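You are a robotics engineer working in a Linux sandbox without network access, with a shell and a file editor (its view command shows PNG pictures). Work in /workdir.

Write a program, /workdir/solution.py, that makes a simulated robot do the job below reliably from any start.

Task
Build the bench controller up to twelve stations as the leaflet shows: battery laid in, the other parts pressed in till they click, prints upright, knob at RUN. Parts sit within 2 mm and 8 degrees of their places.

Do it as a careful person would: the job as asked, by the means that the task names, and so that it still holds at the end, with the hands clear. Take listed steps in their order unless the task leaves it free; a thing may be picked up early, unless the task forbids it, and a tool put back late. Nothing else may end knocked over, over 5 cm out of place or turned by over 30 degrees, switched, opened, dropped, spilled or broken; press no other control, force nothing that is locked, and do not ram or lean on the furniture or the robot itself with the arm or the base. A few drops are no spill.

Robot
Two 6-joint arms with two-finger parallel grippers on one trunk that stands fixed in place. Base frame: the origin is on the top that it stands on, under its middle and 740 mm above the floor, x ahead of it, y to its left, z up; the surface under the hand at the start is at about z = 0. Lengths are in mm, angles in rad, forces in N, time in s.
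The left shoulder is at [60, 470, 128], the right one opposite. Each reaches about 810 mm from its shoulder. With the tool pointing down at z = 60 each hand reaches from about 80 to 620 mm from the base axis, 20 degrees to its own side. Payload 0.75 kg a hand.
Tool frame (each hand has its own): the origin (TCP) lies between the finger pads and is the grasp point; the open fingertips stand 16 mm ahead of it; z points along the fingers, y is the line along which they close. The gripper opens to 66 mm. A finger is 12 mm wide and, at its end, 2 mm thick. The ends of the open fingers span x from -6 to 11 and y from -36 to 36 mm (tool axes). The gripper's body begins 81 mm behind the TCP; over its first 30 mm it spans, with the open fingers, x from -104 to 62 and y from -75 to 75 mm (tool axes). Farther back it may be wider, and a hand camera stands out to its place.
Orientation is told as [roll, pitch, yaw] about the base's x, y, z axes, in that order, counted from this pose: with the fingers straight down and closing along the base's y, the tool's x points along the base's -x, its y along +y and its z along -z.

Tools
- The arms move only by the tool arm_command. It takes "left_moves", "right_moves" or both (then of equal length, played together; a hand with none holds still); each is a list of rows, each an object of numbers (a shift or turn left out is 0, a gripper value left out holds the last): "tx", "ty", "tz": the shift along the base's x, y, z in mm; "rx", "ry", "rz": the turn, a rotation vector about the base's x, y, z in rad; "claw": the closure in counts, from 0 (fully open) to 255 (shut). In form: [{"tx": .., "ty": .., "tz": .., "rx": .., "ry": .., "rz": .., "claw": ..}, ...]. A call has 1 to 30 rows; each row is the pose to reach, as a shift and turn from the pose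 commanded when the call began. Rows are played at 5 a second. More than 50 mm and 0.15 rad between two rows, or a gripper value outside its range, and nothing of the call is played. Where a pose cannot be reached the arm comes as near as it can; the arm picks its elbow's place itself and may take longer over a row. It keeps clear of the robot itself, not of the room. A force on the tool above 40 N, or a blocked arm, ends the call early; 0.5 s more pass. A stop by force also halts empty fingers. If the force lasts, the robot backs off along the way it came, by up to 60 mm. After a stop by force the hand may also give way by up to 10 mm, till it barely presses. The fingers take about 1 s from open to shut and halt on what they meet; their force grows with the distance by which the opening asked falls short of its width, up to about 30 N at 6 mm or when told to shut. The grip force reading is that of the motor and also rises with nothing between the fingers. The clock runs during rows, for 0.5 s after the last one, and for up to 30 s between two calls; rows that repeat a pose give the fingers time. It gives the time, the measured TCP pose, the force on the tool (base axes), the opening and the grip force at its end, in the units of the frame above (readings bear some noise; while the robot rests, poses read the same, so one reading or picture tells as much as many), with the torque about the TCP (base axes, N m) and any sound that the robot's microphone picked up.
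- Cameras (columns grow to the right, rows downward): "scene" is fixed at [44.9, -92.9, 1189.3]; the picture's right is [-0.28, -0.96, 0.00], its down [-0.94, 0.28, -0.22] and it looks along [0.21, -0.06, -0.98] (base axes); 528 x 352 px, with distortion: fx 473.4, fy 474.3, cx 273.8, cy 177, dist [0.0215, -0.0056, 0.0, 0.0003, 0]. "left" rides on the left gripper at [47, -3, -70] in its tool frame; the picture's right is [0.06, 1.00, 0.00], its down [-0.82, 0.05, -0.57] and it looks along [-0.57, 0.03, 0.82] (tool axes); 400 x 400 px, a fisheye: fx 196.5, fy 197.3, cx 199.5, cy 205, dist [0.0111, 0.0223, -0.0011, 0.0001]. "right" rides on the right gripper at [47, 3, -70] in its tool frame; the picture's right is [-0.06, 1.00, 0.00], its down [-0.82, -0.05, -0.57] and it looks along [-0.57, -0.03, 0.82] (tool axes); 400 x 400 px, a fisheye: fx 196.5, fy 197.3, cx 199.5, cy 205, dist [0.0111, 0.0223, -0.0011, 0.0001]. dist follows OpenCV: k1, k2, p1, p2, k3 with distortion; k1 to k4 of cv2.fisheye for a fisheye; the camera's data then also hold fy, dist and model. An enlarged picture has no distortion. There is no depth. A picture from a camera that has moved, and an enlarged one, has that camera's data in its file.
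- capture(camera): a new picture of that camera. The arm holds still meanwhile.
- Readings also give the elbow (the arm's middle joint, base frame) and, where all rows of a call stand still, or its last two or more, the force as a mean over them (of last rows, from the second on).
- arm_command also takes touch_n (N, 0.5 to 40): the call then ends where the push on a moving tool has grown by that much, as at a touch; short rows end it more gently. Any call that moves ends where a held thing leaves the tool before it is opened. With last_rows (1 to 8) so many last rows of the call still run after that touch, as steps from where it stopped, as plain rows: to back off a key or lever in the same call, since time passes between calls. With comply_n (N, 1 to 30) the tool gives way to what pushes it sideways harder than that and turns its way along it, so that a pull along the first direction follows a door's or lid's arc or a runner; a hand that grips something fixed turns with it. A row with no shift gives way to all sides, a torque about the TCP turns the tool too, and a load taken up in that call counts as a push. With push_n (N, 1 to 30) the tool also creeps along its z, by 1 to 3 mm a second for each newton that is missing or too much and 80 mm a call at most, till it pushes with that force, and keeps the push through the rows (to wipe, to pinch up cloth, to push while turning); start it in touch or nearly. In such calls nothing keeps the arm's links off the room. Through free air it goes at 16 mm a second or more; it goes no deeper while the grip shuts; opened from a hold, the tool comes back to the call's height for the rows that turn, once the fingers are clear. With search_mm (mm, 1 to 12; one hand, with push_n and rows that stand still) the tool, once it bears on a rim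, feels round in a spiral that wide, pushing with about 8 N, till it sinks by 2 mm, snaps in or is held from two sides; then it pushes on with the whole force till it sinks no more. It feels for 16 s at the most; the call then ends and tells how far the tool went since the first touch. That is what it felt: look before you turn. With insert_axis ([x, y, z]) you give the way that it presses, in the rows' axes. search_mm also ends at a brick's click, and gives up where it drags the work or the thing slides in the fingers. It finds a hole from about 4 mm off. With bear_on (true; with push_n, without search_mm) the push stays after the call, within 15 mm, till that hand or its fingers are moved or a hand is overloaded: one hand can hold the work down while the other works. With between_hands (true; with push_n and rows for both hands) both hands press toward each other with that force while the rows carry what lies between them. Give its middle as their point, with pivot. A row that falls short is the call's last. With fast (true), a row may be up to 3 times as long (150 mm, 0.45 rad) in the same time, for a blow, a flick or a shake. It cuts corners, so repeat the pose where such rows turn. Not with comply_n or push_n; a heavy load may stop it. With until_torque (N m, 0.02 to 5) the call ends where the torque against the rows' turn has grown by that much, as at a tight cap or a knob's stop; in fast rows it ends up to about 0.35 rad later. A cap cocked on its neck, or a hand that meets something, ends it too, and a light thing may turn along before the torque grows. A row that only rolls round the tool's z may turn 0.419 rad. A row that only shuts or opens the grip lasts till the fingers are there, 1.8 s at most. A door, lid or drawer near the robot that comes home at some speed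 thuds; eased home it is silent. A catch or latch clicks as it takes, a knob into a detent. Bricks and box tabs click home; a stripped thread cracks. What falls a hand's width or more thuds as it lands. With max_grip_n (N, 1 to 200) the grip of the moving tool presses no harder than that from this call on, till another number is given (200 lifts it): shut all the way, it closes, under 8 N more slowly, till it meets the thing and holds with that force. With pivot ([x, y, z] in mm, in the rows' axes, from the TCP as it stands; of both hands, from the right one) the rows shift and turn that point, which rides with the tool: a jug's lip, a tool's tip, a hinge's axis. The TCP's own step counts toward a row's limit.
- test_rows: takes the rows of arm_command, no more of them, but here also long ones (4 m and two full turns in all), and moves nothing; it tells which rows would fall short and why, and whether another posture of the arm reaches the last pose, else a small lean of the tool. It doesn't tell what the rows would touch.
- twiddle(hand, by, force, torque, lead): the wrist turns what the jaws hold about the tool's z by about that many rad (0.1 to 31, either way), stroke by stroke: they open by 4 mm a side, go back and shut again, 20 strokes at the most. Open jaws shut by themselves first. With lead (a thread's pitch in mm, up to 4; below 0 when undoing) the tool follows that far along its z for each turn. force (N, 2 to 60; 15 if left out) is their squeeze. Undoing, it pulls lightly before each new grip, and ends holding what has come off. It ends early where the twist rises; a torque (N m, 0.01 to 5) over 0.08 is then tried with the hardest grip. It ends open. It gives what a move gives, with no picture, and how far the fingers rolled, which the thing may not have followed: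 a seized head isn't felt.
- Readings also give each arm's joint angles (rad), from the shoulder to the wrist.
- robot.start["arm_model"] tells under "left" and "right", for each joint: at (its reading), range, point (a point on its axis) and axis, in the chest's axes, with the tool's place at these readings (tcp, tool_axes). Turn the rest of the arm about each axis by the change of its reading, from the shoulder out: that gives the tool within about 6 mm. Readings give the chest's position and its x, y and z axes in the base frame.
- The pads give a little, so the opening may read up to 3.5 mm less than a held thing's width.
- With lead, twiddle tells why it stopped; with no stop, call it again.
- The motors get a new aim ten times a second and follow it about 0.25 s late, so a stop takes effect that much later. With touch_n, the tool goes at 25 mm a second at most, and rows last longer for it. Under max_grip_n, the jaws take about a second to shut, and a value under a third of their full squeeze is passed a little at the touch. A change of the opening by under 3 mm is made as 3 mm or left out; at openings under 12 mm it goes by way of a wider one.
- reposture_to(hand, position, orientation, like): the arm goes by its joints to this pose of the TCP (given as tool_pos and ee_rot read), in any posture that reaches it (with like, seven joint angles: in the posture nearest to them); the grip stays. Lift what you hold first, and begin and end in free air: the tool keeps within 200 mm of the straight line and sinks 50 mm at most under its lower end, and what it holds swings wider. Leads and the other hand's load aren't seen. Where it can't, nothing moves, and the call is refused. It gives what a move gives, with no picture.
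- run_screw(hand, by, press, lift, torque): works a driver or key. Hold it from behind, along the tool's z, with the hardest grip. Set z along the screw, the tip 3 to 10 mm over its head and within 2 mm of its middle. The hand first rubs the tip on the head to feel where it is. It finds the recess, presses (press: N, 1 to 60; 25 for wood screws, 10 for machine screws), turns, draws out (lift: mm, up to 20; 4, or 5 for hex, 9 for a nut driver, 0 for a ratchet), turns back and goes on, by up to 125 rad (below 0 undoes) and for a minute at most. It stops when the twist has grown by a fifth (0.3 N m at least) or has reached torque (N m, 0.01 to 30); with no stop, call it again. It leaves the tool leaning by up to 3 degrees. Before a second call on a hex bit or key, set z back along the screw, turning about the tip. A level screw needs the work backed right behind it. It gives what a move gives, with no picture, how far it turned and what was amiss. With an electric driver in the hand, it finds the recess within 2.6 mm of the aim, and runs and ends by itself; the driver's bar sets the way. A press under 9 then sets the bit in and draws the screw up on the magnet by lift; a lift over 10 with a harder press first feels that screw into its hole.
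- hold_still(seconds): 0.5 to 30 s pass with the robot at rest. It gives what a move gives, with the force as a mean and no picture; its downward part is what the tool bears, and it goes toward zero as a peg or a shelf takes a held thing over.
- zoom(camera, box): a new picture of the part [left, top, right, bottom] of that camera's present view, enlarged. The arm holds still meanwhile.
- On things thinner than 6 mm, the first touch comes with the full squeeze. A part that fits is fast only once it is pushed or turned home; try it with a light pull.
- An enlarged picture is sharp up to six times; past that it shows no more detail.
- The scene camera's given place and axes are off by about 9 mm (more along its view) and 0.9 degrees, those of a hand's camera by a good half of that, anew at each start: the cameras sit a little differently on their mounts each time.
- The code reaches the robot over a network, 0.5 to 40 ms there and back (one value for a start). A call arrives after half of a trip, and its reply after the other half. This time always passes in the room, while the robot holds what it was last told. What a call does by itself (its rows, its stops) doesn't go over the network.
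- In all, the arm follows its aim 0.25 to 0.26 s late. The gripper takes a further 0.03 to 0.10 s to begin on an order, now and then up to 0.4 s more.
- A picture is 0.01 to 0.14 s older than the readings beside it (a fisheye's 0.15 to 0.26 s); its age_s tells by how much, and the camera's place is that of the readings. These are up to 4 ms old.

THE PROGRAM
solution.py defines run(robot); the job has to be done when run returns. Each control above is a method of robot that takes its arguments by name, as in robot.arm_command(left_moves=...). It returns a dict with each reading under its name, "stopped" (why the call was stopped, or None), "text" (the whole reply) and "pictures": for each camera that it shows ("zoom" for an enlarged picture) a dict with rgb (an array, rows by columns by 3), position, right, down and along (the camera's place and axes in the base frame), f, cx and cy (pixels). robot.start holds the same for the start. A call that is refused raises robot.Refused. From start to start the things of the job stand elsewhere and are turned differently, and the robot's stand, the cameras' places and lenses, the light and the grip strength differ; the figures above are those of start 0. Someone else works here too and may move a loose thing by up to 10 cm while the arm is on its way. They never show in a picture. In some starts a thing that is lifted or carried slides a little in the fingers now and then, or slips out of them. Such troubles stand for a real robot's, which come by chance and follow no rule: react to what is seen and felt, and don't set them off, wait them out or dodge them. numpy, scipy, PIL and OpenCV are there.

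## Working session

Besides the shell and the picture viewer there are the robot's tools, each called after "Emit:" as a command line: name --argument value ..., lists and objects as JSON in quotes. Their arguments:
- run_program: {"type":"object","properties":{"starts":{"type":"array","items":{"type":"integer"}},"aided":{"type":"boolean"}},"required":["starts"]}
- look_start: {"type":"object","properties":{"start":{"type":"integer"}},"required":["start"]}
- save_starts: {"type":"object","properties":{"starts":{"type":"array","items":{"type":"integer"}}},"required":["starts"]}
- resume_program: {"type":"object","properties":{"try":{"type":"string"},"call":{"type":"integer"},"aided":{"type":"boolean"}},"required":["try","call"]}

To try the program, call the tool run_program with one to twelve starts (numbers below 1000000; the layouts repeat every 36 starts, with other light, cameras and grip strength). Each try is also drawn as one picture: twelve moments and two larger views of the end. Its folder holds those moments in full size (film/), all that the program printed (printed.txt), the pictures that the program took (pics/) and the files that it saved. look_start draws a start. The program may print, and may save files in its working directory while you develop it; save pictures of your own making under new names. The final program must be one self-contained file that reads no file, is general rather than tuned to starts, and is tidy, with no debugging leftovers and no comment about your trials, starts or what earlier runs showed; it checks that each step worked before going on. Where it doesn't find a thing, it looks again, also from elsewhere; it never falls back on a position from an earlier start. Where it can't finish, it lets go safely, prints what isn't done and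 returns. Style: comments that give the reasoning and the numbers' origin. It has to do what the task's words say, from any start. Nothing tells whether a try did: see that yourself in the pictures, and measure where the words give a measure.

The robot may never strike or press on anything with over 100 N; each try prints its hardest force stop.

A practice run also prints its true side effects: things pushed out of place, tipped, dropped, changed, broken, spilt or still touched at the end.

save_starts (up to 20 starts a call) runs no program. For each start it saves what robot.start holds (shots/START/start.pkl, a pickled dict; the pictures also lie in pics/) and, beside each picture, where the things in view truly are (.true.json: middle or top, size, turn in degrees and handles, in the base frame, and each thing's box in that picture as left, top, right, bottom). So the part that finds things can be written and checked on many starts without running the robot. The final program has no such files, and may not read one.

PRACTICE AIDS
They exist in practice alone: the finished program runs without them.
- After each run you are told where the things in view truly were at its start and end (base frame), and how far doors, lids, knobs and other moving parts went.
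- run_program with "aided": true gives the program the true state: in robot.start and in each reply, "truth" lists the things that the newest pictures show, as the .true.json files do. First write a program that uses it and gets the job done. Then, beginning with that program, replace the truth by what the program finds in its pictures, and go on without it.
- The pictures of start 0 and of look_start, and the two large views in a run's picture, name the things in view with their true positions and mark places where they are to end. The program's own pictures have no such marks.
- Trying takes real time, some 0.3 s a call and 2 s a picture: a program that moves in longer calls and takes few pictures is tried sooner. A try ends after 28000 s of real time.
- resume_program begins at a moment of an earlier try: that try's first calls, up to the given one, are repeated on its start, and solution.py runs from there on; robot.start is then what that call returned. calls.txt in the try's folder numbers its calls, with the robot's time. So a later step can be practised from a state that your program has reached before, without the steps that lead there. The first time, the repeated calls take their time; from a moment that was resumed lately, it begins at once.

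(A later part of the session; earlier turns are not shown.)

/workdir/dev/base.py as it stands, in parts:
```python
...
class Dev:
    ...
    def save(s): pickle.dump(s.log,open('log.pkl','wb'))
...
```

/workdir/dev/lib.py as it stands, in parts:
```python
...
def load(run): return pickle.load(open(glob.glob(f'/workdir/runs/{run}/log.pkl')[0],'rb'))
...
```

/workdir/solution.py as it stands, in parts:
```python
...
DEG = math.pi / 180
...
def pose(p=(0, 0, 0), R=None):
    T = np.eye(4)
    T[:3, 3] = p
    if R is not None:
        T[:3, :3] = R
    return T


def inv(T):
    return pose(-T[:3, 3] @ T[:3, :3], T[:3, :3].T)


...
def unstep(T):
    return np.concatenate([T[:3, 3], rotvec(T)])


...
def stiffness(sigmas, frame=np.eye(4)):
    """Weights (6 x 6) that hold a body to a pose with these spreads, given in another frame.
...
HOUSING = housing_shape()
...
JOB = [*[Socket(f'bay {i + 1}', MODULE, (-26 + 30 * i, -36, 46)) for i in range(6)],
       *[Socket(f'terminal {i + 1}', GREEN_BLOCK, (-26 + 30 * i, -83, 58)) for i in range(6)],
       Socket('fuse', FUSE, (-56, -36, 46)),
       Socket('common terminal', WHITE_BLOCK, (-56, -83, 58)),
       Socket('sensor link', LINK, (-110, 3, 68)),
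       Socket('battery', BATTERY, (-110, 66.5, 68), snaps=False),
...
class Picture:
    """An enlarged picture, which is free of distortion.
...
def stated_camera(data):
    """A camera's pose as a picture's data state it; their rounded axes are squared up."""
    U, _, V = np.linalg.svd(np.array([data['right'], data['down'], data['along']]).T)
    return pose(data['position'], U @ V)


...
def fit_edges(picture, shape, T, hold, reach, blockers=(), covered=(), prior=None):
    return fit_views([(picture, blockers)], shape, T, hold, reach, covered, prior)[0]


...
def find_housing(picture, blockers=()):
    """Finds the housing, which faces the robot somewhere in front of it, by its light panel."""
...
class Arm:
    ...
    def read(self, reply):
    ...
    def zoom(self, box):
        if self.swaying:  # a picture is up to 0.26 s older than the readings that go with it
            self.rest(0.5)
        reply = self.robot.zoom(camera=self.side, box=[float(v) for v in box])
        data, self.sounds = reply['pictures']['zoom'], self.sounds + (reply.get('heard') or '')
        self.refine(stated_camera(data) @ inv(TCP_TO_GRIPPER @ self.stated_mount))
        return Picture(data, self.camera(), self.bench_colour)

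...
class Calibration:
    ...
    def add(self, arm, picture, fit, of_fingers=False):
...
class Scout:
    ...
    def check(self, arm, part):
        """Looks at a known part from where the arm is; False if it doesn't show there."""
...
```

Emit:
resume_program --try "036_start9090" --call 1042 --aided true

```text
start 9090: the program ran to its end; ended at 1389 s after 2 calls; force stops 0; side effects: bc cover is still touched; picture: runs/045_start9090/film.png
truly, at the start (base frame, mm): backup battery middle [382.0, 131.0, 9.0], turned 14.0 degrees; two-station module middle [572.0, 106.0, 11.0], turned -145.0 degrees; two-station module middle [417.0, 393.0, 11.0], turned 165.0 degrees; two-station module middle [384.0, 302.0, 11.0], turned 166.0 degrees; two-station module middle [284.0, 365.0, 11.0], turned -126.0 degrees; two-station module middle [227.0, 275.0, 11.0], turned 79.0 degrees; two-station module middle [235.0, 102.0, 11.0], turned 10.0 degrees; green terminal block middle [115.0, -12.0, 10.0], turned -35.0 degrees; green terminal block middle [236.0, -332.0, 10.0], turned 41.0 degrees; green terminal block middle [436.0, -288.0, 10.0], turned 4.0 degrees; green terminal block middle [122.0, -78.0, 10.0], turned -178.0 degrees; green terminal block middle [268.0, -589.0, 10.0], turned 130.0 degrees; green terminal block middle [344.0, -310.0, 10.0], turned -105.0 degrees; white terminal block middle [295.0, -322.0, 10.0], turned -41.0 degrees; blue fuse carrier middle [139.0, 174.0, 8.0], turned -72.0 degrees; orange sensor link middle [494.0, -23.0, 9.0], turned -50.0 degrees
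truly, at the end (base frame, mm): backup battery middle [371.0, 10.0, 77.0], turned -90.0 degrees; two-station module middle [269.0, -194.0, 62.0], turned -90.0 degrees; two-station module middle [269.0, -224.0, 62.0], turned -90.0 degrees; two-station module middle [269.0, -164.0, 62.0], turned -90.0 degrees; two-station module middle [269.0, -134.0, 62.0], turned -90.0 degrees; two-station module middle [269.0, -104.0, 62.0], turned -90.0 degrees; two-station module middle [269.0, -74.0, 62.0], turned -90.0 degrees; green terminal block middle [222.0, -74.0, 68.0], turned -90.0 degrees; green terminal block middle [222.0, -134.0, 68.0], turned -92.0 degrees; green terminal block middle [222.0, -194.0, 68.0], turned -90.0 degrees; green terminal block middle [222.0, -104.0, 68.0], turned -90.0 degrees; green terminal block middle [222.0, -164.0, 68.0], turned -89.0 degrees; white terminal block middle [222.0, -44.0, 68.0], turned -90.0 degrees; blue fuse carrier middle [269.0, -44.0, 57.0], turned -89.0 degrees; orange sensor link middle [308.0, 10.0, 77.0], turned -90.0 degrees; red blanking cap middle [219.0, 10.0, 77.0], turned 139.0 degrees
backup battery [(371, 10, 77, -90, 1)]
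blue fuse carrier [(269, -44, 57, -89, 0)]
green terminal block [(222, -224, 68, -90, 0), (222, -194, 68, -90, 0), (222, -164, 68, -89, 0), (222, -134, 68, -92, 0), (222, -104, 68, -90, 0), (222, -74, 68, -90, 0)]
orange sensor link [(308, 10, 77, -90, 0)]
two-station module [(269, -224, 62, -90, 0), (269, -194, 62, -90, 0), (269, -164, 62, -90, 0), (269, -134, 62, -90, 0), (269, -104, 62, -90, 0), (269, -74, 62, -90, 0)]
white terminal block [(222, -44, 68, -90, 0)]
```

Emit:
resume_program --try "036_start12345" --call 910 --aided true

```text
start 12345: the program ran to its end; ended at 1264 s after 2 calls; force stops 1, the hardest at 40 N; side effects: bc cover is still touched; picture: runs/046_start12345/film.png
truly, at the start (base frame, mm): backup battery middle [515.0, 234.0, 9.0], turned 122.0 degrees; two-station module middle [536.0, 162.0, 11.0], turned 62.0 degrees; two-station module middle [447.0, 546.0, 11.0], turned 117.0 degrees; two-station module middle [359.0, 277.0, 11.0], turned 163.0 degrees; two-station module middle [143.0, 193.0, 11.0], turned 59.0 degrees; two-station module middle [86.0, 302.0, 11.0], turned 125.0 degrees; two-station module middle [481.0, 454.0, 11.0], turned -29.0 degrees; green terminal block middle [167.0, 47.0, 10.0], turned -70.0 degrees; green terminal block middle [363.0, -337.0, 10.0], turned -149.0 degrees; green terminal block middle [244.0, -236.0, 10.0], turned -41.0 degrees; green terminal block middle [147.0, -93.0, 10.0], turned -96.0 degrees; green terminal block middle [389.0, -170.0, 10.0], turned 34.0 degrees; green terminal block middle [192.0, -426.0, 10.0], turned 166.0 degrees; white terminal block middle [357.0, -245.0, 10.0], turned -156.0 degrees; blue fuse carrier middle [275.0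, 364.0, 8.0], turned -72.0 degrees; orange sensor link middle [497.0, 329.0, 9.0], turned 122.0 degrees
truly, at the end (base frame, mm): backup battery middle [421.0, 160.0, 77.0], turned -89.0 degrees; two-station module middle [319.0, -14.0, 62.0], turned -90.0 degrees; two-station module middle [319.0, -74.0, 62.0], turned -90.0 degrees; two-station module middle [319.0, 16.0, 62.0], turned -90.0 degrees; two-station module middle [319.0, 76.0, 62.0], turned -90.0 degrees; two-station module middle [319.0, 46.0, 62.0], turned -90.0 degrees; green terminal block middle [272.0, 76.0, 68.0], turned -91.0 degrees; green terminal block middle [272.0, -74.0, 68.0], turned -90.0 degrees; green terminal block middle [272.0, 16.0, 68.0], turned -90.0 degrees; green terminal block middle [272.0, 46.0, 68.0], turned -90.0 degrees; white terminal block middle [272.0, 106.0, 68.0], turned -90.0 degrees; blue fuse carrier middle [319.0, 106.0, 57.0], turned -90.0 degrees; orange sensor link middle [358.0, 160.0, 77.0], turned -89.0 degrees; red blanking cap middle [311.0, 160.0, 77.0], turned 121.0 degrees; red blanking cap middle [269.0, 160.0, 77.0], turned 68.0 degrees; selector knob middle [413.0, -38.0, 88.0], turned -91.0 degrees
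backup battery [(421, 160, 77, -89, 0)]
blue fuse carrier [(319, 106, 57, -90, 0)]
green terminal block [(272, -74, 68, -90, 0), (272, -44, 68, -90, 0), (272, -14, 68, -91, 0), (272, 16, 68, -90, 0), (272, 46, 68, -90, 0), (272, 76, 68, -91, 0)]
orange sensor link [(358, 160, 77, -89, 0)]
two-station module [(319, -74, 62, -90, 0), (319, -44, 62, -90, 0), (319, -14, 62, -90, 0), (319, 16, 62, -90, 0), (319, 46, 62, -90, 0), (319, 76, 62, -90, 0)]
white terminal block [(272, 106, 68, -90, 0)]
```

```bash
cd /workdir && cp tmp/final_034.py solution.py && md5sum solution.py runs/036_start1009/solution.py
```

```text
473d86369958e722efde5c53e3f56603  solution.py
473d86369958e722efde5c53e3f56603  runs/036_start1009/solution.py
```

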